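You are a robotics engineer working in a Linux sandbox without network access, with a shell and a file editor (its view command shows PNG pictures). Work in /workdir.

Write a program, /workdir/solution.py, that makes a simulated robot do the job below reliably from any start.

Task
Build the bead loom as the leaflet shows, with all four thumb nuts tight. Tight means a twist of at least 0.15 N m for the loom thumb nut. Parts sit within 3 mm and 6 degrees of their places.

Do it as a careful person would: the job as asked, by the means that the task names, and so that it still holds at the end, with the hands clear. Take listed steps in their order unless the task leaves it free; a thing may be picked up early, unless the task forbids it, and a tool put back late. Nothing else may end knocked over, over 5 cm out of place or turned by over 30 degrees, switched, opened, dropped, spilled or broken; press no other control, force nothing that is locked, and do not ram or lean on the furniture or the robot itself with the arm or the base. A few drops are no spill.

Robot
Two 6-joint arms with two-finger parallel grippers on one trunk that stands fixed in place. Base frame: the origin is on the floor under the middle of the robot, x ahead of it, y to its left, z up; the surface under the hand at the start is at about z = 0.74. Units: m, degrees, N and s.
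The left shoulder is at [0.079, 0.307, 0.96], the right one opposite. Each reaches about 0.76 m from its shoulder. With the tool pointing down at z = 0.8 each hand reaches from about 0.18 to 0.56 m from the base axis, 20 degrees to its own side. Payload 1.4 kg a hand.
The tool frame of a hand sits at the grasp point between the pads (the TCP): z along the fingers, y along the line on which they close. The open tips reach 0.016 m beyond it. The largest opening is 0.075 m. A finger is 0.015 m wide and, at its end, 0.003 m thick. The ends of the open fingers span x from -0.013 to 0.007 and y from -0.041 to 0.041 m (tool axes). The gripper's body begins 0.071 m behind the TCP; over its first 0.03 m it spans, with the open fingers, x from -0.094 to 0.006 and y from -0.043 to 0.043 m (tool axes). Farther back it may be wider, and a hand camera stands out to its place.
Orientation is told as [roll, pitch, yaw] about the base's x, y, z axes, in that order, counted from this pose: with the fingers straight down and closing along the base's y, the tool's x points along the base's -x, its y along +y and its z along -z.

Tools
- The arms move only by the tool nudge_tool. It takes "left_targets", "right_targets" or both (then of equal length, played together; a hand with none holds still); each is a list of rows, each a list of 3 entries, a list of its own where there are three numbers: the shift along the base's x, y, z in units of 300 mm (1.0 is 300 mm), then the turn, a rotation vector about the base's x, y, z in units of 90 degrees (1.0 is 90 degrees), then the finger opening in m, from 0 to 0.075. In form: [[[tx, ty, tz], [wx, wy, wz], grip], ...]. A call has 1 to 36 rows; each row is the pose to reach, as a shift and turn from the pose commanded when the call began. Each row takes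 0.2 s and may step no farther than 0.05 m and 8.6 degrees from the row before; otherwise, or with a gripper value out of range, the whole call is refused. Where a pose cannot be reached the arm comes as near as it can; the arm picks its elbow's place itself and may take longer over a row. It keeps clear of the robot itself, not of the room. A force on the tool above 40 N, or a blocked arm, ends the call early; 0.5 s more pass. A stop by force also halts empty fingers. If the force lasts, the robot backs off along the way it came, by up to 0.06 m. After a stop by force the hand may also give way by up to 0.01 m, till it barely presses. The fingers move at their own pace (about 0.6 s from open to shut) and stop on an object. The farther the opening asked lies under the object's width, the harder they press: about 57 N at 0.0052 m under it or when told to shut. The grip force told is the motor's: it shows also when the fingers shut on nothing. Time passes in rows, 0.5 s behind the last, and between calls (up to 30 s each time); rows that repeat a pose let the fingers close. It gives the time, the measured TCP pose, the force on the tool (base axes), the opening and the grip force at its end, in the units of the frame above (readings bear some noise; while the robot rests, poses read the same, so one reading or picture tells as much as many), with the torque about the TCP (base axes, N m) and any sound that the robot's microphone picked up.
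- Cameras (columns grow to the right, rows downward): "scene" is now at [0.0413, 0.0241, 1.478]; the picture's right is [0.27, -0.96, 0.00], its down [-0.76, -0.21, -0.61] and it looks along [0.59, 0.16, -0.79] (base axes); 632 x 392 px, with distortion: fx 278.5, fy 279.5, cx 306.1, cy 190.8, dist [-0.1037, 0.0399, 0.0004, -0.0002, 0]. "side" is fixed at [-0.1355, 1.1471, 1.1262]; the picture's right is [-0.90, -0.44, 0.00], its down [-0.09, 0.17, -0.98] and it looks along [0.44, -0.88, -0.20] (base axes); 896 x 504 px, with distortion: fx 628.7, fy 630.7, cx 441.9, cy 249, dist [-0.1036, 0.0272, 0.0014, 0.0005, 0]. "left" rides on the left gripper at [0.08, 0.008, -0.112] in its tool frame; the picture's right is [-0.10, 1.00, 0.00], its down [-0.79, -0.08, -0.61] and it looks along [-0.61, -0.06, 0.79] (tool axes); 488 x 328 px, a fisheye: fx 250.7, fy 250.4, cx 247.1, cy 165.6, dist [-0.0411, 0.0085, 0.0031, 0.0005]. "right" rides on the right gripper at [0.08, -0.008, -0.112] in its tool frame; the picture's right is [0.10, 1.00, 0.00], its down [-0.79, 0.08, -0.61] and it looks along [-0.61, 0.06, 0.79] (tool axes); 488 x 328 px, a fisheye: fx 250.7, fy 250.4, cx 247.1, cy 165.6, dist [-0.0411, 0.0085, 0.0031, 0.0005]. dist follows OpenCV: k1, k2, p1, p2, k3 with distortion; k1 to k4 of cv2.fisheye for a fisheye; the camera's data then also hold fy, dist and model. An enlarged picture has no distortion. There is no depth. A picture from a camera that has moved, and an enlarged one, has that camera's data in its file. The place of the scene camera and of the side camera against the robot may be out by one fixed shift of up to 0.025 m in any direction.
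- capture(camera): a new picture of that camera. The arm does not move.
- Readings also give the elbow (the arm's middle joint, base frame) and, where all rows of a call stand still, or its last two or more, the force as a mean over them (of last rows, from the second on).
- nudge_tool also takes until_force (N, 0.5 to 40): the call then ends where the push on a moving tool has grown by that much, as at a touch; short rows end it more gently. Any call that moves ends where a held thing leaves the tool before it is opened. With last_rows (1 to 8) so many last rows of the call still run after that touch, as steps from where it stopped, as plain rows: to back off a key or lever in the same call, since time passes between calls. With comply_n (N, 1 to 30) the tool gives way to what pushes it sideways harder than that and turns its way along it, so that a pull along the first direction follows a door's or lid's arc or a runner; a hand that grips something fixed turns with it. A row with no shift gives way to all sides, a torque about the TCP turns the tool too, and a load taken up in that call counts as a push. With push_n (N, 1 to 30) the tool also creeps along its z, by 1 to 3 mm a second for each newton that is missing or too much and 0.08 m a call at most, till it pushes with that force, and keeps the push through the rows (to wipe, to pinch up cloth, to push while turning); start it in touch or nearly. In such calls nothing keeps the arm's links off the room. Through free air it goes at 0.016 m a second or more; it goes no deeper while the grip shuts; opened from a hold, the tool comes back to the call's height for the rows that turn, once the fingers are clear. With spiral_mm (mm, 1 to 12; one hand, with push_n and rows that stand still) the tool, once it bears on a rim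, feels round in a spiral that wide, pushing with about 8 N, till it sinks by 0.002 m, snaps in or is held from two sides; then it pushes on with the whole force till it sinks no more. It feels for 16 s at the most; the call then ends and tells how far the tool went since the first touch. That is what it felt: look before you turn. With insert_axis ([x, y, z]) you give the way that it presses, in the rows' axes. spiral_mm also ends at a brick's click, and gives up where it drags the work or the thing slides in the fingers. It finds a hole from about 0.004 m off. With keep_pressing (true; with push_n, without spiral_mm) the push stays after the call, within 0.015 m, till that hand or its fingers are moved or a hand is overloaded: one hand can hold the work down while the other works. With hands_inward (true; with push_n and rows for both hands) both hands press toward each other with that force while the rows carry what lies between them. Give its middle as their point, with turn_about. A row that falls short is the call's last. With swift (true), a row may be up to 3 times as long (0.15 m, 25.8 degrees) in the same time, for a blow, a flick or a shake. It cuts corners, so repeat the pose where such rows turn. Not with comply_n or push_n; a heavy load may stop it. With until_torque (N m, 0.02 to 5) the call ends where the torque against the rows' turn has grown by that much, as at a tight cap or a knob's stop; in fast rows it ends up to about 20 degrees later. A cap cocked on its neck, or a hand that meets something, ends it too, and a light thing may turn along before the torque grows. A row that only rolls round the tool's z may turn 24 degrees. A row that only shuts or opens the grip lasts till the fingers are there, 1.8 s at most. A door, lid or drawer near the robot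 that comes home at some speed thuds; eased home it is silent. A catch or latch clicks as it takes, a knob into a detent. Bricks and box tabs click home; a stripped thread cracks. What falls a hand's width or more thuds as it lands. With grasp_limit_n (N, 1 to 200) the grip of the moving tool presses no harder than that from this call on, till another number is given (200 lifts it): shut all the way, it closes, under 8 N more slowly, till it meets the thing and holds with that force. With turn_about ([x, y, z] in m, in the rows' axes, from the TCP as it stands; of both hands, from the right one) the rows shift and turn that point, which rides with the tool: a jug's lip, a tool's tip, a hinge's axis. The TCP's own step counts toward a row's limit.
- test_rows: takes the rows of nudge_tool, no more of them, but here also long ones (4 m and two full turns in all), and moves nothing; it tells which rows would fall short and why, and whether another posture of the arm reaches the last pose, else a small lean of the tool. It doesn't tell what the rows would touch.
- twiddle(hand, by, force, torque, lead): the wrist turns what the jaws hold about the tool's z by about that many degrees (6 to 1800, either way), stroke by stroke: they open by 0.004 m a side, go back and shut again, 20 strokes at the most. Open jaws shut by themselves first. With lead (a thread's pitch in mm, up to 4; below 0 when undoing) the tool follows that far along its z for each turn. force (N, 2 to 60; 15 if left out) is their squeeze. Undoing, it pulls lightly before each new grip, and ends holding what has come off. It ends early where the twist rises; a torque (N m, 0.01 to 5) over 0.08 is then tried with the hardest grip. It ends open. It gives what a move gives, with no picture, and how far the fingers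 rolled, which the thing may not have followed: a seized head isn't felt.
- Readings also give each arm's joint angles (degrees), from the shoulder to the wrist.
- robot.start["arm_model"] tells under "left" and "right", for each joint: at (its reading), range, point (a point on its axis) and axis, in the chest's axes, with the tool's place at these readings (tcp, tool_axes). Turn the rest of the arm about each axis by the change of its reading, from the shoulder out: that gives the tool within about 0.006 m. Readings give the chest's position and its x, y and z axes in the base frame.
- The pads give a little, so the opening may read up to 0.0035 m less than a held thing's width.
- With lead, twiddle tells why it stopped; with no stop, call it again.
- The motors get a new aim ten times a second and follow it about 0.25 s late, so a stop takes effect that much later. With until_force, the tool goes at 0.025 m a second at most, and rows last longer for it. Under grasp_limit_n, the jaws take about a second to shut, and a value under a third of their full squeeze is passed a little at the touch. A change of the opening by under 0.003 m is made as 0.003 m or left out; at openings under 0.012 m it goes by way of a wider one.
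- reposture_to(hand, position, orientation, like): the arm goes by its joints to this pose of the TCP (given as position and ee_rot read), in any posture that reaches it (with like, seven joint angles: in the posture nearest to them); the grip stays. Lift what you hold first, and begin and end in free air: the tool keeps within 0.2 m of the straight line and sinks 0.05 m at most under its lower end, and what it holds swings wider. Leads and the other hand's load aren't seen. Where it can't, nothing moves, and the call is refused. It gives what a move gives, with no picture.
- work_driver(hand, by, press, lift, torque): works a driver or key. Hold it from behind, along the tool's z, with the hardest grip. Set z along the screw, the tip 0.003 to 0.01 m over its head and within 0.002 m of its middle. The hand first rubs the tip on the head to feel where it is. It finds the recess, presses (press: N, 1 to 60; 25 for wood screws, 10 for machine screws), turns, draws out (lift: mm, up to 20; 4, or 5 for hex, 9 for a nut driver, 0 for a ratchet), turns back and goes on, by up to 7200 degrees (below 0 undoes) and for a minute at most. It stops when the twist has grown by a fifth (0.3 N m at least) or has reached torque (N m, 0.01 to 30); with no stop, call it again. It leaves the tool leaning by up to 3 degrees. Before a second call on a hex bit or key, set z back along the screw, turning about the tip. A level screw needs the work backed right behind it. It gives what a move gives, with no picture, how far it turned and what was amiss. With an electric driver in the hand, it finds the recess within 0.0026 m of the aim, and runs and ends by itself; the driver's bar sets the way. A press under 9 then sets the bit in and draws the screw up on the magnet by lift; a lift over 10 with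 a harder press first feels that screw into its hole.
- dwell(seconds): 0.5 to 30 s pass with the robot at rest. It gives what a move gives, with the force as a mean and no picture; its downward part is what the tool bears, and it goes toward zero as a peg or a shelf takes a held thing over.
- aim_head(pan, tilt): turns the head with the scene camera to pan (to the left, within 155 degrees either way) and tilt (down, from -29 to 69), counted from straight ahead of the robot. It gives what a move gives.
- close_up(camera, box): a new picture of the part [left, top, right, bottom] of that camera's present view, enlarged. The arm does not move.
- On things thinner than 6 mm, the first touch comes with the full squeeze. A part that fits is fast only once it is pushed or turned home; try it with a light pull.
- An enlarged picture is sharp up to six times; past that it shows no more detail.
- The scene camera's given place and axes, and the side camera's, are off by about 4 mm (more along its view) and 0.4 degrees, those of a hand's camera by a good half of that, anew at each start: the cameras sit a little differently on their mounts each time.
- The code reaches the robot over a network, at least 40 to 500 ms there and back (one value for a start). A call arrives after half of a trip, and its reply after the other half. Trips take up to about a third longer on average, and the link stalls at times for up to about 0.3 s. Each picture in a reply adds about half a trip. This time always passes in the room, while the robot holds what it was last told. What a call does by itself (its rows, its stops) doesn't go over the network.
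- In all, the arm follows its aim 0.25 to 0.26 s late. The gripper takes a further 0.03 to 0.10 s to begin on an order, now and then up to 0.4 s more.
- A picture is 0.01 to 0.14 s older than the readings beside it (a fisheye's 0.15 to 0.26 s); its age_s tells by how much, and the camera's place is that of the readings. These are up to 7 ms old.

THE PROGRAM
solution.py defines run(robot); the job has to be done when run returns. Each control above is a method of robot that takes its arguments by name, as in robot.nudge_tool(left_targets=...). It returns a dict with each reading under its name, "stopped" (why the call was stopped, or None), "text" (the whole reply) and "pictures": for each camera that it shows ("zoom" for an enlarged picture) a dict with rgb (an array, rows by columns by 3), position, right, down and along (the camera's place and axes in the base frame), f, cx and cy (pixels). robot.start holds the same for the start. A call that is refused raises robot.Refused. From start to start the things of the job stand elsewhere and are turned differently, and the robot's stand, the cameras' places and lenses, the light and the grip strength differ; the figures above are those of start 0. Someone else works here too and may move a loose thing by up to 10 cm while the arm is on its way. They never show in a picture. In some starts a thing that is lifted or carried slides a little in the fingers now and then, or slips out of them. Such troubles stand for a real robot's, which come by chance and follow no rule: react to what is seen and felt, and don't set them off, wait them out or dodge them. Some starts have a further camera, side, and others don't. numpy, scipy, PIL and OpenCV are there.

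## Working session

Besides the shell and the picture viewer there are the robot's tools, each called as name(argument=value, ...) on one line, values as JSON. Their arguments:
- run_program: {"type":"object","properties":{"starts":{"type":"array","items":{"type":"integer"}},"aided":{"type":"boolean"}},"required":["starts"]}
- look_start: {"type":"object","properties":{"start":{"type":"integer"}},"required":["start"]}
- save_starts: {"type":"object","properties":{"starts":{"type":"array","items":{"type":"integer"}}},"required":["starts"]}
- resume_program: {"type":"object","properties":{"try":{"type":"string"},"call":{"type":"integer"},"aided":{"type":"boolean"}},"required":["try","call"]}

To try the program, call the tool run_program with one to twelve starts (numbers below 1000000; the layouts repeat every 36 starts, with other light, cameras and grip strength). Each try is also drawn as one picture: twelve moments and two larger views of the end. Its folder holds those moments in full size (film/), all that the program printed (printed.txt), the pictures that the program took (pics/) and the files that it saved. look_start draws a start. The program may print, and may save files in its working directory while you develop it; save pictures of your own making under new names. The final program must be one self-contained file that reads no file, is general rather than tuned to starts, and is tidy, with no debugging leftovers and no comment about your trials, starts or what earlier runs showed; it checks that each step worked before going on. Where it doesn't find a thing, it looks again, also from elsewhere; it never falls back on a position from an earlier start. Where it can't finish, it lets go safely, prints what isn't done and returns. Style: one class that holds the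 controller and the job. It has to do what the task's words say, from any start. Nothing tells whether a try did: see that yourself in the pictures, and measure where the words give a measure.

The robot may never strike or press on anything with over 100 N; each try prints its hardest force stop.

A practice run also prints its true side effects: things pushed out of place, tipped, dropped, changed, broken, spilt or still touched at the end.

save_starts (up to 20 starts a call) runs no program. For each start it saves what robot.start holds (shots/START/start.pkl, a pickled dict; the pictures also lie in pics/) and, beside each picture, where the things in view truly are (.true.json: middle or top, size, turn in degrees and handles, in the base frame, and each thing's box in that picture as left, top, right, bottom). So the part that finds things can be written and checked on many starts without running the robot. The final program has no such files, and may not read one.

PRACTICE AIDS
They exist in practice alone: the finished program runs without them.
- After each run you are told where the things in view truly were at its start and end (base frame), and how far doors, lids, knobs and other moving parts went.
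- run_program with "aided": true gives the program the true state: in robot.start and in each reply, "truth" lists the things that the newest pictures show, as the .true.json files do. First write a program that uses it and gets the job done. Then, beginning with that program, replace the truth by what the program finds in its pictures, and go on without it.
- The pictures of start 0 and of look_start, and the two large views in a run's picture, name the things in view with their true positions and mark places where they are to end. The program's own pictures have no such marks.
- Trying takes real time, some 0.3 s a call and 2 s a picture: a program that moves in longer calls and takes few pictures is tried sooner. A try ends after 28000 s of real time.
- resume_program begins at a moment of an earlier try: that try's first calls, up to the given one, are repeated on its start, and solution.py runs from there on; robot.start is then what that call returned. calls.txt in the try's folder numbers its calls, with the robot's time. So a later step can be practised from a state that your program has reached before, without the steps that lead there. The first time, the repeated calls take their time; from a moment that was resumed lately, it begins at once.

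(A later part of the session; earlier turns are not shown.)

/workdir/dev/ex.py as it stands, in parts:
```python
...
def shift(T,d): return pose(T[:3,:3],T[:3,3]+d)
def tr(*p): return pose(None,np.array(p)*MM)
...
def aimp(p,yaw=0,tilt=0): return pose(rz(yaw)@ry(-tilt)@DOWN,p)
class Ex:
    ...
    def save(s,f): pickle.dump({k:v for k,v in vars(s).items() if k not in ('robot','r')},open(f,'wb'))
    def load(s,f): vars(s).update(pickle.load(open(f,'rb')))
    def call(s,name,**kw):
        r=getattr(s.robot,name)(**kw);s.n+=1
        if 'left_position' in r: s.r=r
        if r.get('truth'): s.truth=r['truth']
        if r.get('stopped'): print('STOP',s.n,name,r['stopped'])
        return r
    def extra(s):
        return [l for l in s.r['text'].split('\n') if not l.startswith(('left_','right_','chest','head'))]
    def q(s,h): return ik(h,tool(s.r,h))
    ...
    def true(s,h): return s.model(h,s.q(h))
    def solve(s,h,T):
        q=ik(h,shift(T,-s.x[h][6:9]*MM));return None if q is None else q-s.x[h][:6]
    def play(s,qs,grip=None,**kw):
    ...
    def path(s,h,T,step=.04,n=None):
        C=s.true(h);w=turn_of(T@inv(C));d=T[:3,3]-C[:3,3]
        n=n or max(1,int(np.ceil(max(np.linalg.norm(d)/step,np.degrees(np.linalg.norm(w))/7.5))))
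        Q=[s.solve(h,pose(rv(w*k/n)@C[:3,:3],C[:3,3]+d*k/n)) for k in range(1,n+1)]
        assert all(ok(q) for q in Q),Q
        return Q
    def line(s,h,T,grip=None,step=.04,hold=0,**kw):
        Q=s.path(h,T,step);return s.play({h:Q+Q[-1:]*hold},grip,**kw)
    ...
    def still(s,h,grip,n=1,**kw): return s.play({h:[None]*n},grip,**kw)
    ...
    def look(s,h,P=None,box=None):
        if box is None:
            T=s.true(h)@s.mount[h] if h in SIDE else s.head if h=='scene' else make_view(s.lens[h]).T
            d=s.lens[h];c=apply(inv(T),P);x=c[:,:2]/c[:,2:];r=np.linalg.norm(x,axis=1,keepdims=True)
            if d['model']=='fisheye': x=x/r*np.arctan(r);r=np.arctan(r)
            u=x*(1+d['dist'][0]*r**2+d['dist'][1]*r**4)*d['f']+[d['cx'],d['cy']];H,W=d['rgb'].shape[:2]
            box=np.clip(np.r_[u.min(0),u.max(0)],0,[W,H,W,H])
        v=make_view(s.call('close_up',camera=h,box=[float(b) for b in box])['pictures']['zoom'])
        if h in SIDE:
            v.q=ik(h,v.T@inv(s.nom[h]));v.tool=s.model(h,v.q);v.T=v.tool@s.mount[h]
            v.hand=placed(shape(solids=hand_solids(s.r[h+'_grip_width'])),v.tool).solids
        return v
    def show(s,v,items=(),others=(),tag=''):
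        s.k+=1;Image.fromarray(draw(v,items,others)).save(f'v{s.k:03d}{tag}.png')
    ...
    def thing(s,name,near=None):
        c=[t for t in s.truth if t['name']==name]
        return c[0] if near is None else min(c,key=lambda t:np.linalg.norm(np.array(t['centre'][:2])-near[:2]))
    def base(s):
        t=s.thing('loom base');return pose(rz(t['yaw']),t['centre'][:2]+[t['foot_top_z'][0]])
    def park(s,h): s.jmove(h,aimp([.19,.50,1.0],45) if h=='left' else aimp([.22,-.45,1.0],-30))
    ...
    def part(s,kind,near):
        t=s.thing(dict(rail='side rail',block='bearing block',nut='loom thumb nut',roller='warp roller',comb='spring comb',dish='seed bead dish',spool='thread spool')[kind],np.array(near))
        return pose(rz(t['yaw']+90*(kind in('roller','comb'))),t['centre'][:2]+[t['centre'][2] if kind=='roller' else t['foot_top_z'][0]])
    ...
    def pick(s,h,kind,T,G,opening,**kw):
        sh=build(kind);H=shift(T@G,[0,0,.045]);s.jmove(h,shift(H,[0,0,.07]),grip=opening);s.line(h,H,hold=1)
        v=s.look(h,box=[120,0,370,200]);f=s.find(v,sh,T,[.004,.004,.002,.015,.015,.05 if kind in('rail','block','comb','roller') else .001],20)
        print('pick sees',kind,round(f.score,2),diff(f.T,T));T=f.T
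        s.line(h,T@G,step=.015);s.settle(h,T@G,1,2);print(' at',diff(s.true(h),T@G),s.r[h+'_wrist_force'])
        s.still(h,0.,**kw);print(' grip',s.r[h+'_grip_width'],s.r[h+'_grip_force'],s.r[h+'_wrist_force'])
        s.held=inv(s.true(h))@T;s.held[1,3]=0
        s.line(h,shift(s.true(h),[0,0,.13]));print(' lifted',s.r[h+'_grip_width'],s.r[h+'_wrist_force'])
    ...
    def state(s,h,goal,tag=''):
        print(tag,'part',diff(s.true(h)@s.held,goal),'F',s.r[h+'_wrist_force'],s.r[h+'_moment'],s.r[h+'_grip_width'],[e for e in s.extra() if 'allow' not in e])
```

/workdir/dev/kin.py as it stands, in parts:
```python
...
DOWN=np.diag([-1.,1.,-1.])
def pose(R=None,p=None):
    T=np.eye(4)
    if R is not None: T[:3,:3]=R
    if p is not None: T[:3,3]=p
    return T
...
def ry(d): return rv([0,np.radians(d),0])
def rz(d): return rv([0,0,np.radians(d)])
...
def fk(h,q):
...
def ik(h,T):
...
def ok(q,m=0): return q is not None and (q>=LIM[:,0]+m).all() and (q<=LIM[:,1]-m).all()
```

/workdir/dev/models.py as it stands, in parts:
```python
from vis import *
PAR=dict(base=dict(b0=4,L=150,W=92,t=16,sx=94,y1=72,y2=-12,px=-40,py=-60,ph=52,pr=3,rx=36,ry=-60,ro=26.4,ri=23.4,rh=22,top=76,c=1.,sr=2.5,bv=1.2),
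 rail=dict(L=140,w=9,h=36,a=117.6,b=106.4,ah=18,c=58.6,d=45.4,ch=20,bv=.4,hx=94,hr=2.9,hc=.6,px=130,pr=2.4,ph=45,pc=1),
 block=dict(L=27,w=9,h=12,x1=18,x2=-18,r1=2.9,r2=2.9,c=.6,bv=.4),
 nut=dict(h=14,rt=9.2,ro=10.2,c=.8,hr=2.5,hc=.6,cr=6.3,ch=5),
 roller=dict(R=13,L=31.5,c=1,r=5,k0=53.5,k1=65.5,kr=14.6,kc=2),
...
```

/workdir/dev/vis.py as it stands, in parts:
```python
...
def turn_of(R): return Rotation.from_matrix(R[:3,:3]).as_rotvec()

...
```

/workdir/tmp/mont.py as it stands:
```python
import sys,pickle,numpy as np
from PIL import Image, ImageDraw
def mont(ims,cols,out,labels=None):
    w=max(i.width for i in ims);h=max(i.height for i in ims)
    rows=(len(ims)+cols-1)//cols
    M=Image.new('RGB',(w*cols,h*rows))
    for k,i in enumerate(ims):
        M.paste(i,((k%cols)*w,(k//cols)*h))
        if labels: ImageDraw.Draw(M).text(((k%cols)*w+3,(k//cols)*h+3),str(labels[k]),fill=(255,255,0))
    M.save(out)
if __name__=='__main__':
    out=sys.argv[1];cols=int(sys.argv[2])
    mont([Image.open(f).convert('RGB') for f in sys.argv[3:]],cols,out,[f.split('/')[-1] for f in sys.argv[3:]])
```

View /workdir/tmp/a.png

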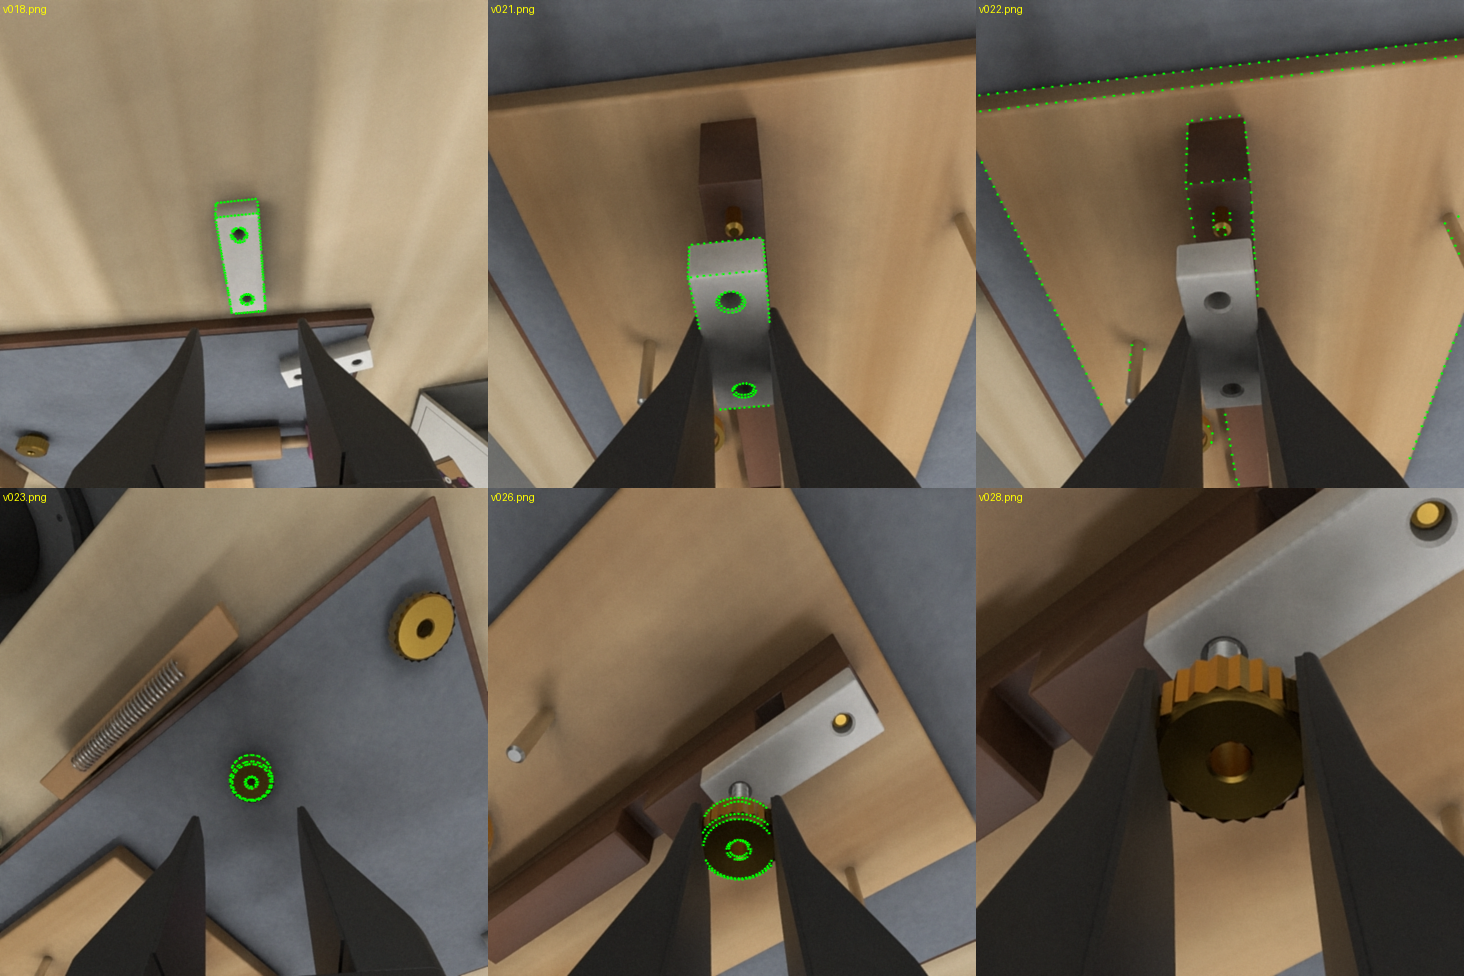

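```bash
cd /workdir
cat > solution.py <<'E'
import sys
sys.path.insert(0,'/workdir/dev')
from ex import *
def run(robot):
    s=Ex(robot);s.load('/workdir/runs/012_start0/state.pkl');h='left';goal=s.goal
    def rep(tag):
        s.state(h,goal,tag);print('   q',s.q(h));s.show(s.look(h,box=[190,90,300,200]))
        print('   ',s.thing('loom thumb nut',goal[:3,3]),s.thing('loom base')['centre'])
    s.still(h,0.,2,push_n=5,spiral_mm=3);rep('spiral')
    s.call('twiddle',hand=h,by=180,lead=.8,force=15);rep('tw180')
    s.call('twiddle',hand=h,by=720,lead=.8,force=15,torque=.2);rep('tw720')
    s.save('state.pkl');print('calls',s.n)
    for k in range(3):
        s.call('twiddle',hand=h,by=1800,lead=.8,force=15,torque=.2);rep('tw1800')
E
```

```text
(no output)
```

resume_program(try="012_start0", call=100, aided=true)

```text
start 0: the program ran to its end; ended at 526 s after 12 calls; force stops 0; side effects: loom clamp is still touched; picture: runs/013_start0/film.png
truly, at the start (base frame, m): loom base middle [0.513, -0.018, 0.788], turned -90.0 degrees; side rail middle [0.463, 0.194, 0.772], turned 0.0 degrees; warp roller middle [0.528, 0.252, 0.764], turned -90.0 degrees; spring comb middle [0.301, 0.24, 0.76], turned -178.0 degrees; side rail middle [0.476, -0.229, 0.772], turned -175.0 degrees; warp roller middle [0.627, -0.315, 0.761], turned -50.0 degrees; spring comb middle [0.377, -0.288, 0.77], turned -90.0 degrees; bearing block middle [0.541, 0.413, 0.746], turned 92.0 degrees; bearing block middle [0.587, 0.343, 0.756], turned -162.0 degrees; bearing block middle [0.47, -0.364, 0.756], turned -90.0 degrees; bearing block middle [0.526, -0.364, 0.756], turned -90.0 degrees; thread spool middle [0.365, -0.146, 0.766], turned -11.0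 degrees; seed bead dish middle [0.288, 0.098, 0.75], turned -58.0 degrees; loom thumb nut middle [0.345, 0.352, 0.757], turned -59.0 degrees; loom thumb nut middle [0.358, 0.262, 0.757], turned 79.0 degrees; loom thumb nut middle [0.353, -0.358, 0.757], turned 0.0 degrees
truly, at the end (base frame, m): loom base middle [0.443, 0.028, 0.788], turned -89.0 degrees; side rail middle [0.431, 0.028, 0.788], turned -89.0 degrees; warp roller middle [0.528, 0.252, 0.764], turned -90.0 degrees; spring comb middle [0.301, 0.24, 0.76], turned -178.0 degrees; side rail middle [0.476, -0.229, 0.772], turned -175.0 degrees; warp roller middle [0.627, -0.315, 0.761], turned -50.0 degrees; spring comb middle [0.377, -0.288, 0.77], turned -90.0 degrees; bearing block middle [0.43, 0.14, 0.808], turned 90.0 degrees; bearing block middle [0.587, 0.343, 0.756], turned -162.0 degrees; bearing block middle [0.47, -0.364, 0.756], turned -90.0 degrees; bearing block middle [0.526, -0.364, 0.756], turned -90.0 degrees; thread spool middle [0.349, -0.143, 0.766], turned 7.0 degrees; seed bead dish middle [0.288, 0.098, 0.75], turned -58.0 degrees; loom thumb nut middle [0.345, 0.352, 0.757], turned -59.0 degrees; loom thumb nut middle [0.429, 0.122, 0.824], turned -160.0 degrees; loom thumb nut middle [0.353, -0.358, 0.757], turned 0.0 degrees
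spiral part [-3.16 -0.2   8.94 -0.09  0.17  0.13] F [0.9, 0.4, 6.1] [0.1, 0.13, 0.02] 0.0192 ['t: 188.2', 'the left tool went since the first touch: [0.0, 0.0, -0.0003]']
   q [-25.01  45.26  74.44  59.97  -3.91  -1.19]
    {'name': 'loom thumb nut', 'centre': [0.43, 0.12, 0.826], 'size': [0.021, 0.02, 0.014], 'yaw': 78.0, 'tilt': 0, 'foot_top_z': [0.819, 0.833]} [0.444, 0.026, 0.788]
tw180 part [  1.39  -4.55   3.21   0.55   0.11 -64.81] F [0.0, -0.9, -0.3] [0.02, 0.04, 0.01] 0.0746 ['t: 238.2', 'fingers rolled: 180.0', 'strokes: 3']
   q [-30.73  41.34  82.79  55.84  -3.09 -60.4 ]
    {'name': 'loom thumb nut', 'centre': [0.43, 0.12, 0.825], 'size': [0.021, 0.02, 0.014], 'yaw': -95.0, 'tilt': 0, 'foot_top_z': [0.818, 0.832]} [0.444, 0.026, 0.788]
tw720 part [ -0.63  -2.62   3.81   0.31   0.41 -91.59] F [0.4, 0.0, -0.1] [0.01, 0.02, 0.01] 0.0746 ['t: 319.8', 'fingers rolled: 181.0', 'strokes: 4']
   q [-31.3   36.71  90.53  52.97  -3.12 -86.62]
    {'name': 'loom thumb nut', 'centre': [0.431, 0.12, 0.825], 'size': [0.021, 0.02, 0.014], 'yaw': 86.0, 'tilt': 0, 'foot_top_z': [0.818, 0.832]} [0.444, 0.026, 0.788]
calls 106
tw1800 part [   2.68   -1.51    5.79    0.52   -0.66 -111.81] F [0.5, 0.0, 0.0] [0.0, 0.04, 0.0] 0.0746 ['t: 395.4', 'fingers rolled: 149.0', 'strokes: 3']
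   q [ -30.48   33.02   96.16   50.05   -3.18 -107.65]
    {'name': 'loom thumb nut', 'centre': [0.431, 0.12, 0.825], 'size': [0.021, 0.02, 0.014], 'yaw': -58.0, 'tilt': 0, 'foot_top_z': [0.818, 0.832]} [0.444, 0.026, 0.788]
STOP 109 twiddle the twist at the wrist rose to the torque asked for
tw1800 part [ -1.71  -2.79  -1.04  -0.6   -0.52 -74.68] F [0.9, -0.8, 0.1] [0.01, -0.01, -0.04] 0.0746 ['t: 456.3', 'fingers rolled: 116.0', 'strokes: 4', 'stopped: the twist at the wrist rose to the torque asked for']
   q [-30.68  38.88  87.84  52.74  -4.16 -70.33]
    {'name': 'loom thumb nut', 'centre': [0.429, 0.122, 0.824], 'size': [0.021, 0.02, 0.014], 'yaw': -119.0, 'tilt': 0, 'foot_top_z': [0.817, 0.831]} [0.443, 0.028, 0.788]
tw1800 part [-6.45 -2.39 -0.45 -0.09  1.48 48.12] F [-0.6, 0.1, 0.4] [0.01, 0.05, 0.03] 0.0746 ['t: 525.6', 'fingers rolled: 56.0', 'strokes: 2']
   q [-20.64  43.62  79.86  56.81  -4.73  42.43]
    {'name': 'loom thumb nut', 'centre': [0.429, 0.122, 0.824], 'size': [0.021, 0.02, 0.014], 'yaw': -160.0, 'tilt': 0, 'foot_top_z': [0.817, 0.831]} [0.443, 0.028, 0.788]
```

```bash
cd /workdir; cat runs/013_start0/printed.txt | cut -c1-700;cd runs/013_start0; python3 ../../tmp/mont.py ../../tmp/a.png 3 v*.png
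```

```text
spiral part [-3.16 -0.2   8.94 -0.09  0.17  0.13] F [0.9, 0.4, 6.1] [0.1, 0.13, 0.02] 0.0192 ['t: 188.2', 'the left tool went since the first touch: [0.0, 0.0, -0.0003]']
   q [-25.01  45.26  74.44  59.97  -3.91  -1.19]
    {'name': 'loom thumb nut', 'centre': [0.43, 0.12, 0.826], 'size': [0.021, 0.02, 0.014], 'yaw': 78.0, 'tilt': 0, 'foot_top_z': [0.819, 0.833]} [0.444, 0.026, 0.788]
tw180 part [  1.39  -4.55   3.21   0.55   0.11 -64.81] F [0.0, -0.9, -0.3] [0.02, 0.04, 0.01] 0.0746 ['t: 238.2', 'fingers rolled: 180.0', 'strokes: 3']
   q [-30.73  41.34  82.79  55.84  -3.09 -60.4 ]
    {'name': 'loom thumb nut', 'centre': [0.43, 0.12, 0.825], 'size': [0.021, 0.02, 0.014], 'yaw': -95.0, 'tilt': 0, 'foot_top_z': [0.818, 0.832]} [0.444, 0.026, 0.788]
tw720 part [ -0.63  -2.62   3.81   0.31   0.41 -91.59] F [0.4, 0.0, -0.1] [0.01, 0.02, 0.01] 0.0746 ['t: 319.8', 'fingers rolled: 181.0', 'strokes: 4']
   q [-31.3   36.71  90.53  52.97  -3.12 -86.62]
    {'name': 'loom thumb nut', 'centre': [0.431, 0.12, 0.825], 'size': [0.021, 0.02, 0.014], 'yaw': 86.0, 'tilt': 0, 'foot_top_z': [0.818, 0.832]} [0.444, 0.026, 0.788]
calls 106
tw1800 part [   2.68   -1.51    5.79    0.52   -0.66 -111.81] F [0.5, 0.0, 0.0] [0.0, 0.04, 0.0] 0.0746 ['t: 395.4', 'fingers rolled: 149.0', 'strokes: 3']
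   q [ -30.48   33.02   96.16   50.05   -3.18 -107.65]
    {'name': 'loom thumb nut', 'centre': [0.431, 0.12, 0.825], 'size': [0.021, 0.02, 0.014], 'yaw': -58.0, 'tilt': 0, 'foot_top_z': [0.818, 0.832]} [0.444, 0.026, 0.788]
STOP 109 twiddle the twist at the wrist rose to the torque asked for
tw1800 part [ -1.71  -2.79  -1.04  -0.6   -0.52 -74.68] F [0.9, -0.8, 0.1] [0.01, -0.01, -0.04] 0.0746 ['t: 456.3', 'fingers rolled: 116.0', 'strokes: 4', 'stopped: the twist at the wrist rose to the torque asked for']
   q [-30.68  38.88  87.84  52.74  -4.16 -70.33]
    {'name': 'loom thumb nut', 'centre': [0.429, 0.122, 0.824], 'size': [0.021, 0.02, 0.014], 'yaw': -119.0, 'tilt': 0, 'foot_top_z': [0.817, 0.831]} [0.443, 0.028, 0.788]
tw1800 part [-6.45 -2.39 -0.45 -0.09  1.48 48.12] F [-0.6, 0.1, 0.4] [0.01, 0.05, 0.03] 0.0746 ['t: 525.6', 'fingers rolled: 56.0', 'strokes: 2']
   q [-20.64  43.62  79.86  56.81  -4.73  42.43]
    {'name': 'loom thumb nut', 'centre': [0.429, 0.122, 0.824], 'size': [0.021, 0.02, 0.014], 'yaw': -160.0, 'tilt': 0, 'foot_top_z': [0.817, 0.831]} [0.443, 0.028, 0.788]
```

View /workdir/tmp/a.png

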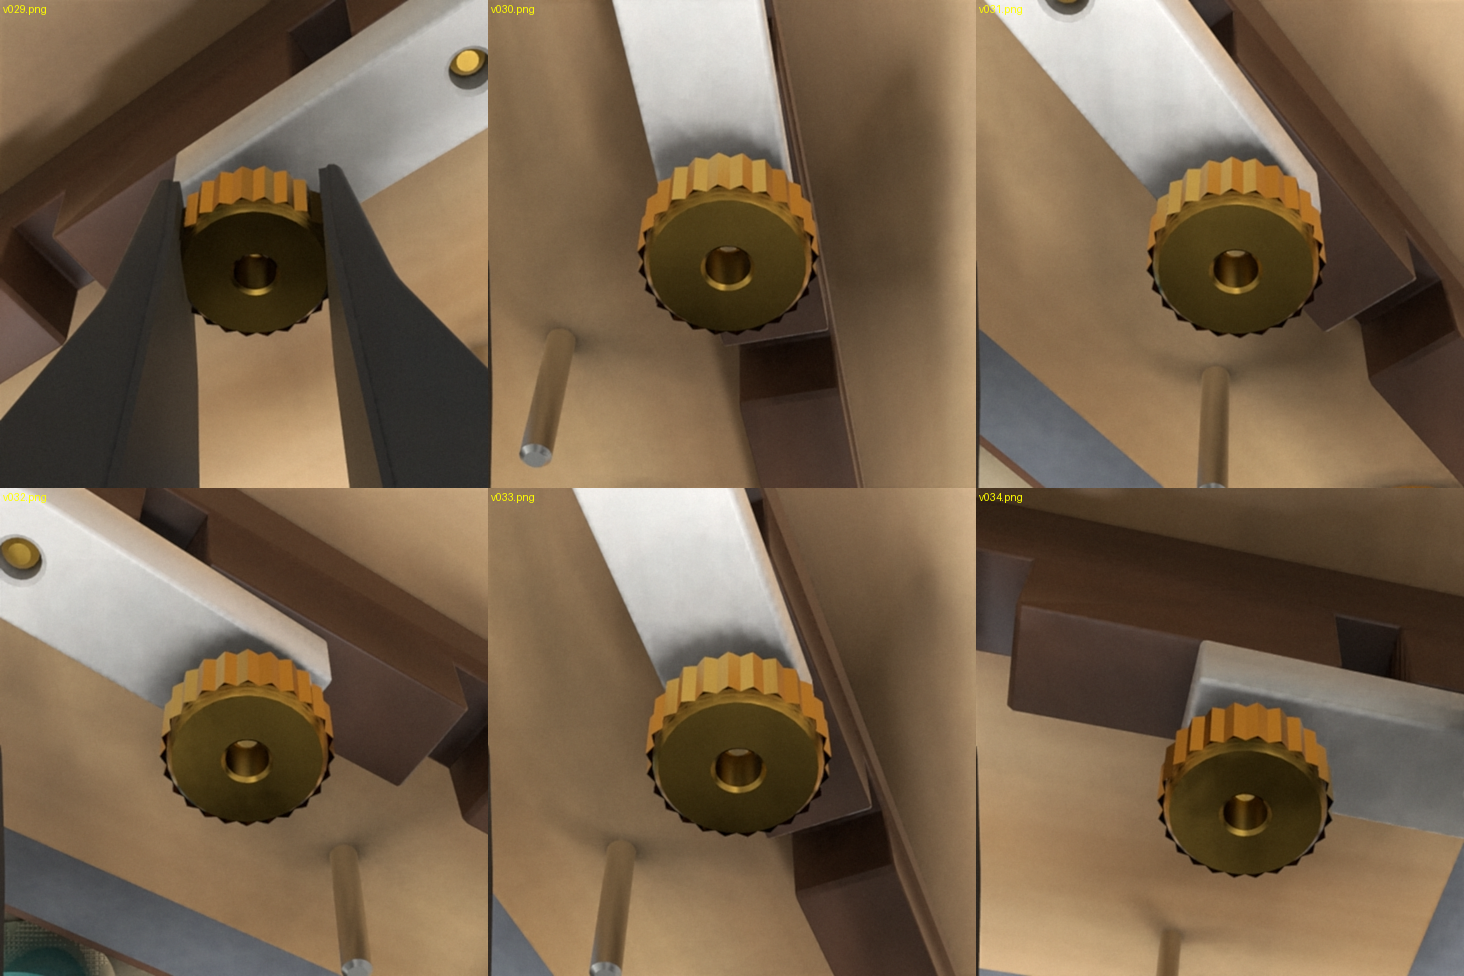

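```bash
cd /workdir
python3 - <<'E'
import sys,pickle,json,glob
sys.path[:0]=['dev','tmp']
from ex import *
def good(T,h='left'):
    q=ik(h,T);return ok(q,7) and q[2]>38
for r in (.40,.44,.47,.49,.51,.53,.55,.57,.59):
    out=[]
    for tilt in (-10,0,10,20,30,40):
        f=[good(aimp([.06+r,.3,.833],y,tilt)) for y in range(-130,131,5)]
        best=cur=0
        for v in f: cur=cur+1 if v else 0;best=max(best,cur)
        out.append(max(0,best-1)*5)
    print(r,out)
print('rail: max x for tilt/offset, base y=0')
for off in (0,.03):
  print(off,[max([x for x in np.arange(.35,.7,.005) if all(good(aimp([x,off,z],-90,t)) for z in (.80,.875))],default=0).round(3) for t in (0,10,20,30,40)])
for st in range(20):
    L={}
    for f in glob.glob(f'shots/{st}/pics/*.true.json'):
        d=json.load(open(f));d=d if isinstance(d,list) else d.get('things',d)
        for t in d: L[t['name'],tuple(t.get('centre',t.get('middle',())))]=t
    print(st,[(t['name'][5:],k[1],t.get('yaw'),t.get('tilt')) for k,t in L.items() if k[0] in('loom base','loom bead board')])
E
```

```text
0.4 [240, 230, 220, 210, 200, 190]
0.44 [70, 230, 220, 210, 200, 190]
0.47 [50, 95, 220, 210, 200, 190]
0.49 [35, 50, 220, 210, 190, 180]
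0.51 [20, 20, 55, 170, 170, 170]
0.53 [5, 0, 0, 120, 140, 150]
0.55 [0, 0, 0, 40, 120, 130]
0.57 [0, 0, 0, 0, 90, 120]
0.59 [0, 0, 0, 0, 40, 100]
rail: max x for tilt/offset, base y=0
0 [np.float64(0.42), np.float64(0.455), np.float64(0.485), np.float64(0.51), np.float64(0.535)]
0.03 [np.float64(0.445), np.float64(0.475), np.float64(0.5), np.float64(0.525), np.float64(0.545)]
0 [('base', (0.513, -0.018, 0.788), -90.0, 0)]
1 [('base', (0.513, -0.018, 0.788), -90.0, 0)]
2 [('base', (0.513, -0.018, 0.788), -90.0, 0)]
3 [('base', (0.58, 0.021, 0.788), 100.0, 0)]
4 [('base', (0.513, -0.018, 0.788), -90.0, 0)]
5 [('base', (0.661, 0.074, 0.787), 92.0, 1)]
6 [('base', (0.613, 0.032, 0.788), -90.0, 0)]
7 [('base', (0.563, -0.018, 0.788), -90.0, 0)]
8 [('base', (0.613, -0.018, 0.788), -90.0, 0)]
9 [('base', (0.563, 0.032, 0.788), -90.0, 0)]
10 [('base', (0.613, -0.018, 0.788), -90.0, 0)]
11 [('base', (0.613, -0.068, 0.788), -90.0, 0)]
12 [('base', (0.613, 0.082, 0.788), -90.0, 0)]
13 [('base', (0.513, 0.032, 0.788), -90.0, 0)]
14 [('base', (0.613, -0.018, 0.788), -90.0, 0)]
15 [('base', (0.613, -0.018, 0.788), -90.0, 0)]
16 [('base', (0.513, -0.018, 0.788), -90.0, 0)]
17 [('base', (0.52, -0.021, 0.788), -91.0, 0)]
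18 [('base', (0.644, 0.008, 0.788), 87.0, 0)]
19 [('base', (0.513, 0.032, 0.788), -90.0, 0)]
```

```bash
cd /workdir
sed -i 's/py=-60,ph=52,/py=-60,ph=53,/; s/rh=22,top=76/rh=22.6,top=77.5/; s/sr=2.5,bv=1.2/sr=2.4,bv=.4/; s/b0=4,L=150,W=92/b0=4.3,L=150,W=92/; s/rt=9.2,ro=10.2,c=.8/rt=9.3,ro=10.3,c=.8/' dev/models.py
cat > solution.py <<'E'
import sys
sys.path.insert(0,'/workdir/dev')
from ex import *
def run(robot):
    s=Ex(robot);s.load('/workdir/runs/012_start0/state.pkl');h='left';goal=s.goal
    C=s.true(h);axis=C[:3,3].copy();print(axis,goal[:3,3])
    def rep(tag):
        s.call('capture',camera='scene');n=s.thing('loom thumb nut',goal[:3,3]);b=s.thing('loom base')
        print(tag,'tool',(s.true(h)[:3,3]-axis)*1000,'F',s.r[h+'_wrist_force'],s.r[h+'_moment'],s.r[h+'_grip_width'],s.r[h+'_grip_force'],[e for e in s.extra() if 'allow' not in e],n['centre'],n['yaw'],b['centre'],b['yaw'])
    def at(yaw,tilt,dz=0): return aimp(axis,yaw,tilt)@tr(0,0,0) if not tilt else pose(rz(yaw)@ry(-tilt)@DOWN,axis+[0,0,-.009+.0025*tilt/20])@tr(0,0,-9)
    def arc(a,b,tilt,step,grip,**kw):
        n=int(np.ceil(abs(b-a)/step));Q=[s.solve(h,at(a+(b-a)*k/n,tilt)) for k in range(1,n+1)];assert all(ok(q) for q in Q)
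        return s.play({h:Q},grip,swift=True,**kw)
    s.still(h,.032);hi,lo=65,-115
    arc(-30,hi,0,22,.032)
    for k in range(16):
        tilt=0 if k<4 else 20
        if k==4: s.line(h,at(hi,tilt))
        s.still(h,0.,grasp_limit_n=15)
        arc(hi,lo,tilt,18 if k%2 else 12,0.,until_torque=.12);rep(f'stroke {k}')
        stop=s.r['stopped'];yaw=np.degrees(np.arctan2(-s.true(h)[0,1],s.true(h)[1,1]));print('    yaw',yaw)
        if stop: break
        s.still(h,.032);arc(yaw,hi,tilt,22,.032);axis[2]-=.0004
    s.axis=axis;s.save('state.pkl');print('calls',s.n)
E
sed -i "s/s=Ex(robot);s.load('\/workdir\/runs\/012_start0\/state.pkl');/s=Ex(robot);s.load('\/workdir\/runs\/012_start0\/state.pkl');s.n=101;/" solution.py
```

```text
(no output)
```

resume_program(try="013_start0", call=101, aided=true)

```text
start 0: the program ran to its end; ended at 196 s after 5 calls; force stops 0; side effects: loom nut is still touched; picture: runs/014_start0/film.png
truly, at the start (base frame, m): loom base middle [0.513, -0.018, 0.788], turned -90.0 degrees; side rail middle [0.463, 0.194, 0.772], turned 0.0 degrees; warp roller middle [0.528, 0.252, 0.764], turned -90.0 degrees; spring comb middle [0.301, 0.24, 0.76], turned -178.0 degrees; side rail middle [0.476, -0.229, 0.772], turned -175.0 degrees; warp roller middle [0.627, -0.315, 0.761], turned -50.0 degrees; spring comb middle [0.377, -0.288, 0.77], turned -90.0 degrees; bearing block middle [0.541, 0.413, 0.746], turned 92.0 degrees; bearing block middle [0.587, 0.343, 0.756], turned -162.0 degrees; bearing block middle [0.47, -0.364, 0.756], turned -90.0 degrees; bearing block middle [0.526, -0.364, 0.756], turned -90.0 degrees; thread spool middle [0.365, -0.146, 0.766], turned -11.0 degrees; seed bead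 dish middle [0.288, 0.098, 0.75], turned -58.0 degrees; loom thumb nut middle [0.345, 0.352, 0.757], turned -59.0 degrees; loom thumb nut middle [0.358, 0.262, 0.757], turned 79.0 degrees; loom thumb nut middle [0.353, -0.358, 0.757], turned 0.0 degrees
truly, at the end (base frame, m): loom base middle [0.444, 0.028, 0.788], turned -89.0 degrees; side rail middle [0.432, 0.028, 0.788], turned -90.0 degrees; warp roller middle [0.528, 0.252, 0.764], turned -90.0 degrees; spring comb middle [0.301, 0.24, 0.76], turned -178.0 degrees; side rail middle [0.476, -0.229, 0.772], turned -175.0 degrees; warp roller middle [0.627, -0.315, 0.761], turned -50.0 degrees; spring comb middle [0.377, -0.288, 0.77], turned -90.0 degrees; bearing block middle [0.431, 0.139, 0.808], turned 89.0 degrees; bearing block middle [0.587, 0.343, 0.756], turned -162.0 degrees; bearing block middle [0.47, -0.364, 0.756], turned -90.0 degrees; bearing block middle [0.526, -0.364, 0.756], turned -90.0 degrees; thread spool middle [0.349, -0.143, 0.766], turned 7.0 degrees; seed bead dish middle [0.288, 0.098, 0.75], turned -58.0 degrees; loom thumb nut middle [0.345, 0.352, 0.757], turned -59.0 degrees; loom thumb nut middle [0.431, 0.122, 0.826], turned 71.0 degrees; loom thumb nut middle [0.353, -0.358, 0.757], turned 0.0 degrees
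[0.43 0.12 0.84] [0.43 0.12 0.81]
STOP 105 nudge_tool stopped in row 3 (left hand): the held thing left the tool; the commanded pose is now the measured one
stroke 0 tool [-1.37 -2.06  4.71] F [0.7, 0.4, 0.1] [-0.02, 0.03, -0.02] 0.0195 15.6 ['t: 195.2', 'stopped in row 3 (left hand): the held thing left the tool; the commanded pose is now the measured one'] [0.431, 0.122, 0.826] 71.0 [0.444, 0.028, 0.788] -89.0
    yaw 34.18837085056892
calls 106
```

```bash
cd /workdir; cat runs/014_start0/printed.txt | cut -c1-400
```

```text
[0.43 0.12 0.84] [0.43 0.12 0.81]
STOP 105 nudge_tool stopped in row 3 (left hand): the held thing left the tool; the commanded pose is now the measured one
stroke 0 tool [-1.37 -2.06  4.71] F [0.7, 0.4, 0.1] [-0.02, 0.03, -0.02] 0.0195 15.6 ['t: 195.2', 'stopped in row 3 (left hand): the held thing left the tool; the commanded pose is now the measured one'] [0.431, 0.122, 0.826] 71.0 [0.444, 0.028, 0.788] -89.0
    yaw 34.18837085056892
calls 106
```

```bash
cd /workdir; python3 - <<'E'
s=open('solution.py').read()
s=s[:s.index("    s.still(h,.032);hi,lo")]+'''    rep('start')
    s.still(h,.032);rep('open')
    arc(-30,65,0,22,.032);rep('back');s.line(h,at(65,0));rep('settled')
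    s.still(h,0.,grasp_limit_n=15);rep('shut');s.show(s.look(h,box=[190,90,300,200]))
    for y in (45,15):
        s.line(h,at(y,0));rep(f'slow {y}')
    s.play({h:[s.solve(h,at(y,0)) for y in (3,-9,-21)]},swift=True);rep('swift');s.show(s.look(h,box=[190,90,300,200]))
    s.still(h,0.,grasp_limit_n=200);rep('hard')
    s.line(h,at(-50,0));rep('slow')
    s.play({h:[s.solve(h,at(y,0)) for y in (-62,-74,-86)]},swift=True);rep('swift');s.show(s.look(h,box=[190,90,300,200]))
'''
open('solution.py','w').write(s)
E
```

```text
(no output)
```

resume_program(try="013_start0", call=101, aided=true)

```text
start 0: the program ran to its end; ended at 213 s after 24 calls; force stops 0; side effects: loom nut is still touched; picture: runs/015_start0/film.png
truly, at the start (base frame, m): loom base middle [0.513, -0.018, 0.788], turned -90.0 degrees; side rail middle [0.463, 0.194, 0.772], turned 0.0 degrees; warp roller middle [0.528, 0.252, 0.764], turned -90.0 degrees; spring comb middle [0.301, 0.24, 0.76], turned -178.0 degrees; side rail middle [0.476, -0.229, 0.772], turned -175.0 degrees; warp roller middle [0.627, -0.315, 0.761], turned -50.0 degrees; spring comb middle [0.377, -0.288, 0.77], turned -90.0 degrees; bearing block middle [0.541, 0.413, 0.746], turned 92.0 degrees; bearing block middle [0.587, 0.343, 0.756], turned -162.0 degrees; bearing block middle [0.47, -0.364, 0.756], turned -90.0 degrees; bearing block middle [0.526, -0.364, 0.756], turned -90.0 degrees; thread spool middle [0.365, -0.146, 0.766], turned -11.0 degrees; seed bead dish middle [0.288, 0.098, 0.75], turned -58.0 degrees; loom thumb nut middle [0.345, 0.352, 0.757], turned -59.0 degrees; loom thumb nut middle [0.358, 0.262, 0.757], turned 79.0 degrees; loom thumb nut middle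 [0.353, -0.358, 0.757], turned 0.0 degrees
truly, at the end (base frame, m): loom base middle [0.441, 0.028, 0.788], turned -88.0 degrees; side rail middle [0.43, 0.027, 0.789], turned -88.0 degrees; warp roller middle [0.528, 0.252, 0.764], turned -90.0 degrees; spring comb middle [0.301, 0.24, 0.76], turned -178.0 degrees; side rail middle [0.476, -0.229, 0.772], turned -175.0 degrees; warp roller middle [0.627, -0.315, 0.761], turned -50.0 degrees; spring comb middle [0.377, -0.288, 0.77], turned -90.0 degrees; bearing block middle [0.425, 0.139, 0.808], turned 91.0 degrees; bearing block middle [0.587, 0.343, 0.756], turned -162.0 degrees; bearing block middle [0.47, -0.364, 0.756], turned -90.0 degrees; bearing block middle [0.526, -0.364, 0.756], turned -90.0 degrees; thread spool middle [0.349, -0.143, 0.766], turned 7.0 degrees; seed bead dish middle [0.288, 0.098, 0.75], turned -58.0 degrees; loom thumb nut middle [0.345, 0.352, 0.757], turned -59.0 degrees; loom thumb nut middle [0.426, 0.122, 0.826], turned -74.0 degrees; loom thumb nut middle [0.353, -0.358, 0.757], turned 0.0 degrees
[0.43 0.12 0.84] [0.43 0.12 0.81]
start tool [0. 0. 0.] F [1.2, -0.4, 7.1] [0.08, 0.13, 0.01] 0.0192 57.3 ['t: 188.2', 'the left tool went since the first touch: [0.0, 0.0, -0.0003]'] [0.43, 0.12, 0.826] 78.0 [0.444, 0.026, 0.788] -89.0
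open tool [ 2.07 -0.43 -5.9 ] F [0.6, 0.3, 3.8] [0.09, 0.02, 0.01] 0.032 0.2 ['t: 190.1'] [0.43, 0.12, 0.826] 78.0 [0.444, 0.026, 0.788] -89.0
back tool [ 0.48  0.44 -9.14] F [0.7, 0.1, -0.6] [0.05, 0.01, -0.02] 0.032 0.1 ['t: 192.5'] [0.43, 0.12, 0.826] 78.0 [0.444, 0.026, 0.788] -89.0
settled tool [-1.12  0.14 -4.65] F [0.3, -0.3, -1.4] [-0.01, -0.06, -0.03] 0.032 0.0 ['t: 194.2'] [0.43, 0.12, 0.826] 78.0 [0.444, 0.026, 0.788] -89.0
shut tool [ 1.77 -1.06 -3.05] F [1.8, -0.9, -0.4] [0.06, 0.05, 0.01] 0.0202 14.2 ['t: 196.7'] [0.43, 0.12, 0.826] 79.0 [0.444, 0.026, 0.788] -89.0
slow 45 tool [ 0.03 -0.69 -3.04] F [-2.6, 0.7, -1.1] [0.02, 0.01, 0.04] 0.0202 13.8 ['t: 199.4'] [0.43, 0.12, 0.826] 58.0 [0.444, 0.026, 0.788] -89.0
slow 15 tool [-1.34 -0.12 -2.6 ] F [-4.7, 1.7, -1.6] [-0.07, 0.0, 0.05] 0.0202 13.6 ['t: 201.8'] [0.429, 0.12, 0.826] 27.0 [0.443, 0.027, 0.788] -89.0
swift tool [-1.12  0.57 -1.17] F [-1.3, 1.3, -1.8] [0.01, 0.01, 0.06] 0.0202 13.4 ['t: 204.1'] [0.429, 0.121, 0.826] -8.0 [0.443, 0.027, 0.788] -89.0
hard tool [-1.01  0.77 -1.15] F [0.2, -0.3, -2.0] [0.06, 0.06, 0.06] 0.0198 57.4 ['t: 207.0'] [0.429, 0.121, 0.826] -9.0 [0.443, 0.027, 0.788] -89.0
slow tool [ 1.21  0.99 -1.  ] F [6.0, -0.9, -1.2] [0.05, 0.19, 0.08] 0.0198 56.9 ['t: 209.5'] [0.43, 0.122, 0.825] -38.0 [0.444, 0.028, 0.788] -89.0
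swift tool [-2.    1.22 -0.67] F [1.7, 0.9, -3.1] [-0.16, -0.27, 0.05] 0.0195 57.0 ['t: 211.5'] [0.426, 0.122, 0.826] -74.0 [0.441, 0.028, 0.788] -88.0
```

```bash
cd /workdir; cat runs/015_start0/printed.txt | cut -c1-400
```

```text
[0.43 0.12 0.84] [0.43 0.12 0.81]
start tool [0. 0. 0.] F [1.2, -0.4, 7.1] [0.08, 0.13, 0.01] 0.0192 57.3 ['t: 188.2', 'the left tool went since the first touch: [0.0, 0.0, -0.0003]'] [0.43, 0.12, 0.826] 78.0 [0.444, 0.026, 0.788] -89.0
open tool [ 2.07 -0.43 -5.9 ] F [0.6, 0.3, 3.8] [0.09, 0.02, 0.01] 0.032 0.2 ['t: 190.1'] [0.43, 0.12, 0.826] 78.0 [0.444, 0.026, 0.788] -89.0
back tool [ 0.48  0.44 -9.14] F [0.7, 0.1, -0.6] [0.05, 0.01, -0.02] 0.032 0.1 ['t: 192.5'] [0.43, 0.12, 0.826] 78.0 [0.444, 0.026, 0.788] -89.0
settled tool [-1.12  0.14 -4.65] F [0.3, -0.3, -1.4] [-0.01, -0.06, -0.03] 0.032 0.0 ['t: 194.2'] [0.43, 0.12, 0.826] 78.0 [0.444, 0.026, 0.788] -89.0
shut tool [ 1.77 -1.06 -3.05] F [1.8, -0.9, -0.4] [0.06, 0.05, 0.01] 0.0202 14.2 ['t: 196.7'] [0.43, 0.12, 0.826] 79.0 [0.444, 0.026, 0.788] -89.0
slow 45 tool [ 0.03 -0.69 -3.04] F [-2.6, 0.7, -1.1] [0.02, 0.01, 0.04] 0.0202 13.8 ['t: 199.4'] [0.43, 0.12, 0.826] 58.0 [0.444, 0.026, 0.788] -89.0
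slow 15 tool [-1.34 -0.12 -2.6 ] F [-4.7, 1.7, -1.6] [-0.07, 0.0, 0.05] 0.0202 13.6 ['t: 201.8'] [0.429, 0.12, 0.826] 27.0 [0.443, 0.027, 0.788] -89.0
swift tool [-1.12  0.57 -1.17] F [-1.3, 1.3, -1.8] [0.01, 0.01, 0.06] 0.0202 13.4 ['t: 204.1'] [0.429, 0.121, 0.826] -8.0 [0.443, 0.027, 0.788] -89.0
hard tool [-1.01  0.77 -1.15] F [0.2, -0.3, -2.0] [0.06, 0.06, 0.06] 0.0198 57.4 ['t: 207.0'] [0.429, 0.121, 0.826] -9.0 [0.443, 0.027, 0.788] -89.0
slow tool [ 1.21  0.99 -1.  ] F [6.0, -0.9, -1.2] [0.05, 0.19, 0.08] 0.0198 56.9 ['t: 209.5'] [0.43, 0.122, 0.825] -38.0 [0.444, 0.028, 0.788] -89.0
swift tool [-2.    1.22 -0.67] F [1.7, 0.9, -3.1] [-0.16, -0.27, 0.05] 0.0195 57.0 ['t: 211.5'] [0.426, 0.122, 0.826] -74.0 [0.441, 0.028, 0.788] -88.0
```

```bash
cd /workdir; cat >> dev/ex.py <<'E'
FR=np.array([.16,.33,.3,.25,.22,.22])
class Ex2(Ex):
    def sync(s,h,slack=1.3):
        q=s.q(h)
        if not hasattr(s,'aim'): s.aim={}
        s.aim[h]=q+np.clip(s.aim.get(h,q)-q,-slack*FR,slack*FR)
    def play(s,qs,grip=None,free=True,**kw):
        out={}
        for h,Q in qs.items():
            if h not in getattr(s,'aim',{}): s.sync(h)
            at=s.q(h);a=s.aim[h];A=[a];G=grip if isinstance(grip,list) else [s.grip[h] if grip is None else grip]*len(Q);s.grip[h]=G[-1]
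            for q in Q:
                if q is not None:
                    go=np.abs(q-at)>.06;a=np.where(go,q+FR*np.sign(q-at),np.clip(a,q-FR,q+FR));at=np.where(go,q,at)
                A.append(a)
            out[h]=A,G
        for i in range(0,len(Q),36):
            a={}
            for h,(A,G) in out.items():
                C=fk(h,A[i]);Ts=[fk(h,q) for q in A[i+1:i+37]];s.aim[h]=A[i+len(Ts)]
                a[h+'_targets']=[[list((T[:3,3]-C[:3,3])/.3),list(turn_of(T@inv(C))/(np.pi/2)),g] for T,g in zip(Ts,G[i:])]
            r=s.call('nudge_tool',**a,**kw)
            if r['stopped']:
                for h in qs: s.aim[h]=s.q(h)
                break
        return r
E
cat > solution.py <<'E'
import sys
sys.path.insert(0,'/workdir/dev')
from ex import *
def run(robot):
    s=Ex2(robot);s.load('/workdir/runs/012_start0/state.pkl');s.n=101;h='left';goal=s.goal
    C=s.true(h);axis=C[:3,3].copy()-[0,0,.001]
    def rep(tag,truth=True):
        if truth: s.call('capture',camera='scene')
        n=s.thing('loom thumb nut',goal[:3,3]);b=s.thing('loom base')
        print(tag,'tool',(s.true(h)[:3,3]-axis)*1000,'lag',s.aim[h]-s.q(h),'F',s.r[h+'_wrist_force'],s.r[h+'_moment'],s.r[h+'_grip_width'],s.r[h+'_grip_force'],[e[:40] for e in s.extra() if 'allow' not in e],n['centre'],n['yaw'],b['centre'],b['yaw'])
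    def at(yaw,tilt): return pose(rz(yaw)@ry(-tilt)@DOWN,axis+[0,0,-.009+.0015*tilt/20])@tr(0,0,-9)
    def arc(a,b,tilt,step,grip,**kw):
        n=int(np.ceil(abs(b-a)/step));Q=[s.solve(h,at(a+(b-a)*k/n,tilt)) for k in range(1,n+1)];assert all(ok(q) for q in Q)
        return s.play({h:Q},grip,swift=True,**kw)
    s.line(h,shift(C,[0,0,.006]));s.still(h,.032);s.line(h,shift(C,[0,0,.02]));s.sync(h,0);s.aim[h]=s.q(h)+FR*np.sign(s.q(h)-s.solve(h,C))
    s.line(h,at(-30,0));s.sync(h);hi,lo=65,-115
    arc(-30,hi,0,20,.032);s.sync(h)
    for k in range(16):
        tilt=0 if k<4 else 20
        if k==4: s.line(h,at(hi,tilt))
        rep('   ready',False)
        s.still(h,0.,grasp_limit_n=15)
        arc(hi,lo,tilt,18 if k%2 else 12,0.,until_torque=.12);rep(f'stroke {k}')
        stop=s.r['stopped'];yaw=np.degrees(np.arctan2(-s.true(h)[0,1],s.true(h)[1,1]))
        if stop: print(yaw);break
        s.still(h,.032);axis[2]-=.0004;arc(yaw,hi,tilt,20,.032)
    s.axis=axis;s.save('state.pkl');print('calls',s.n)
E
```

```text
(no output)
```

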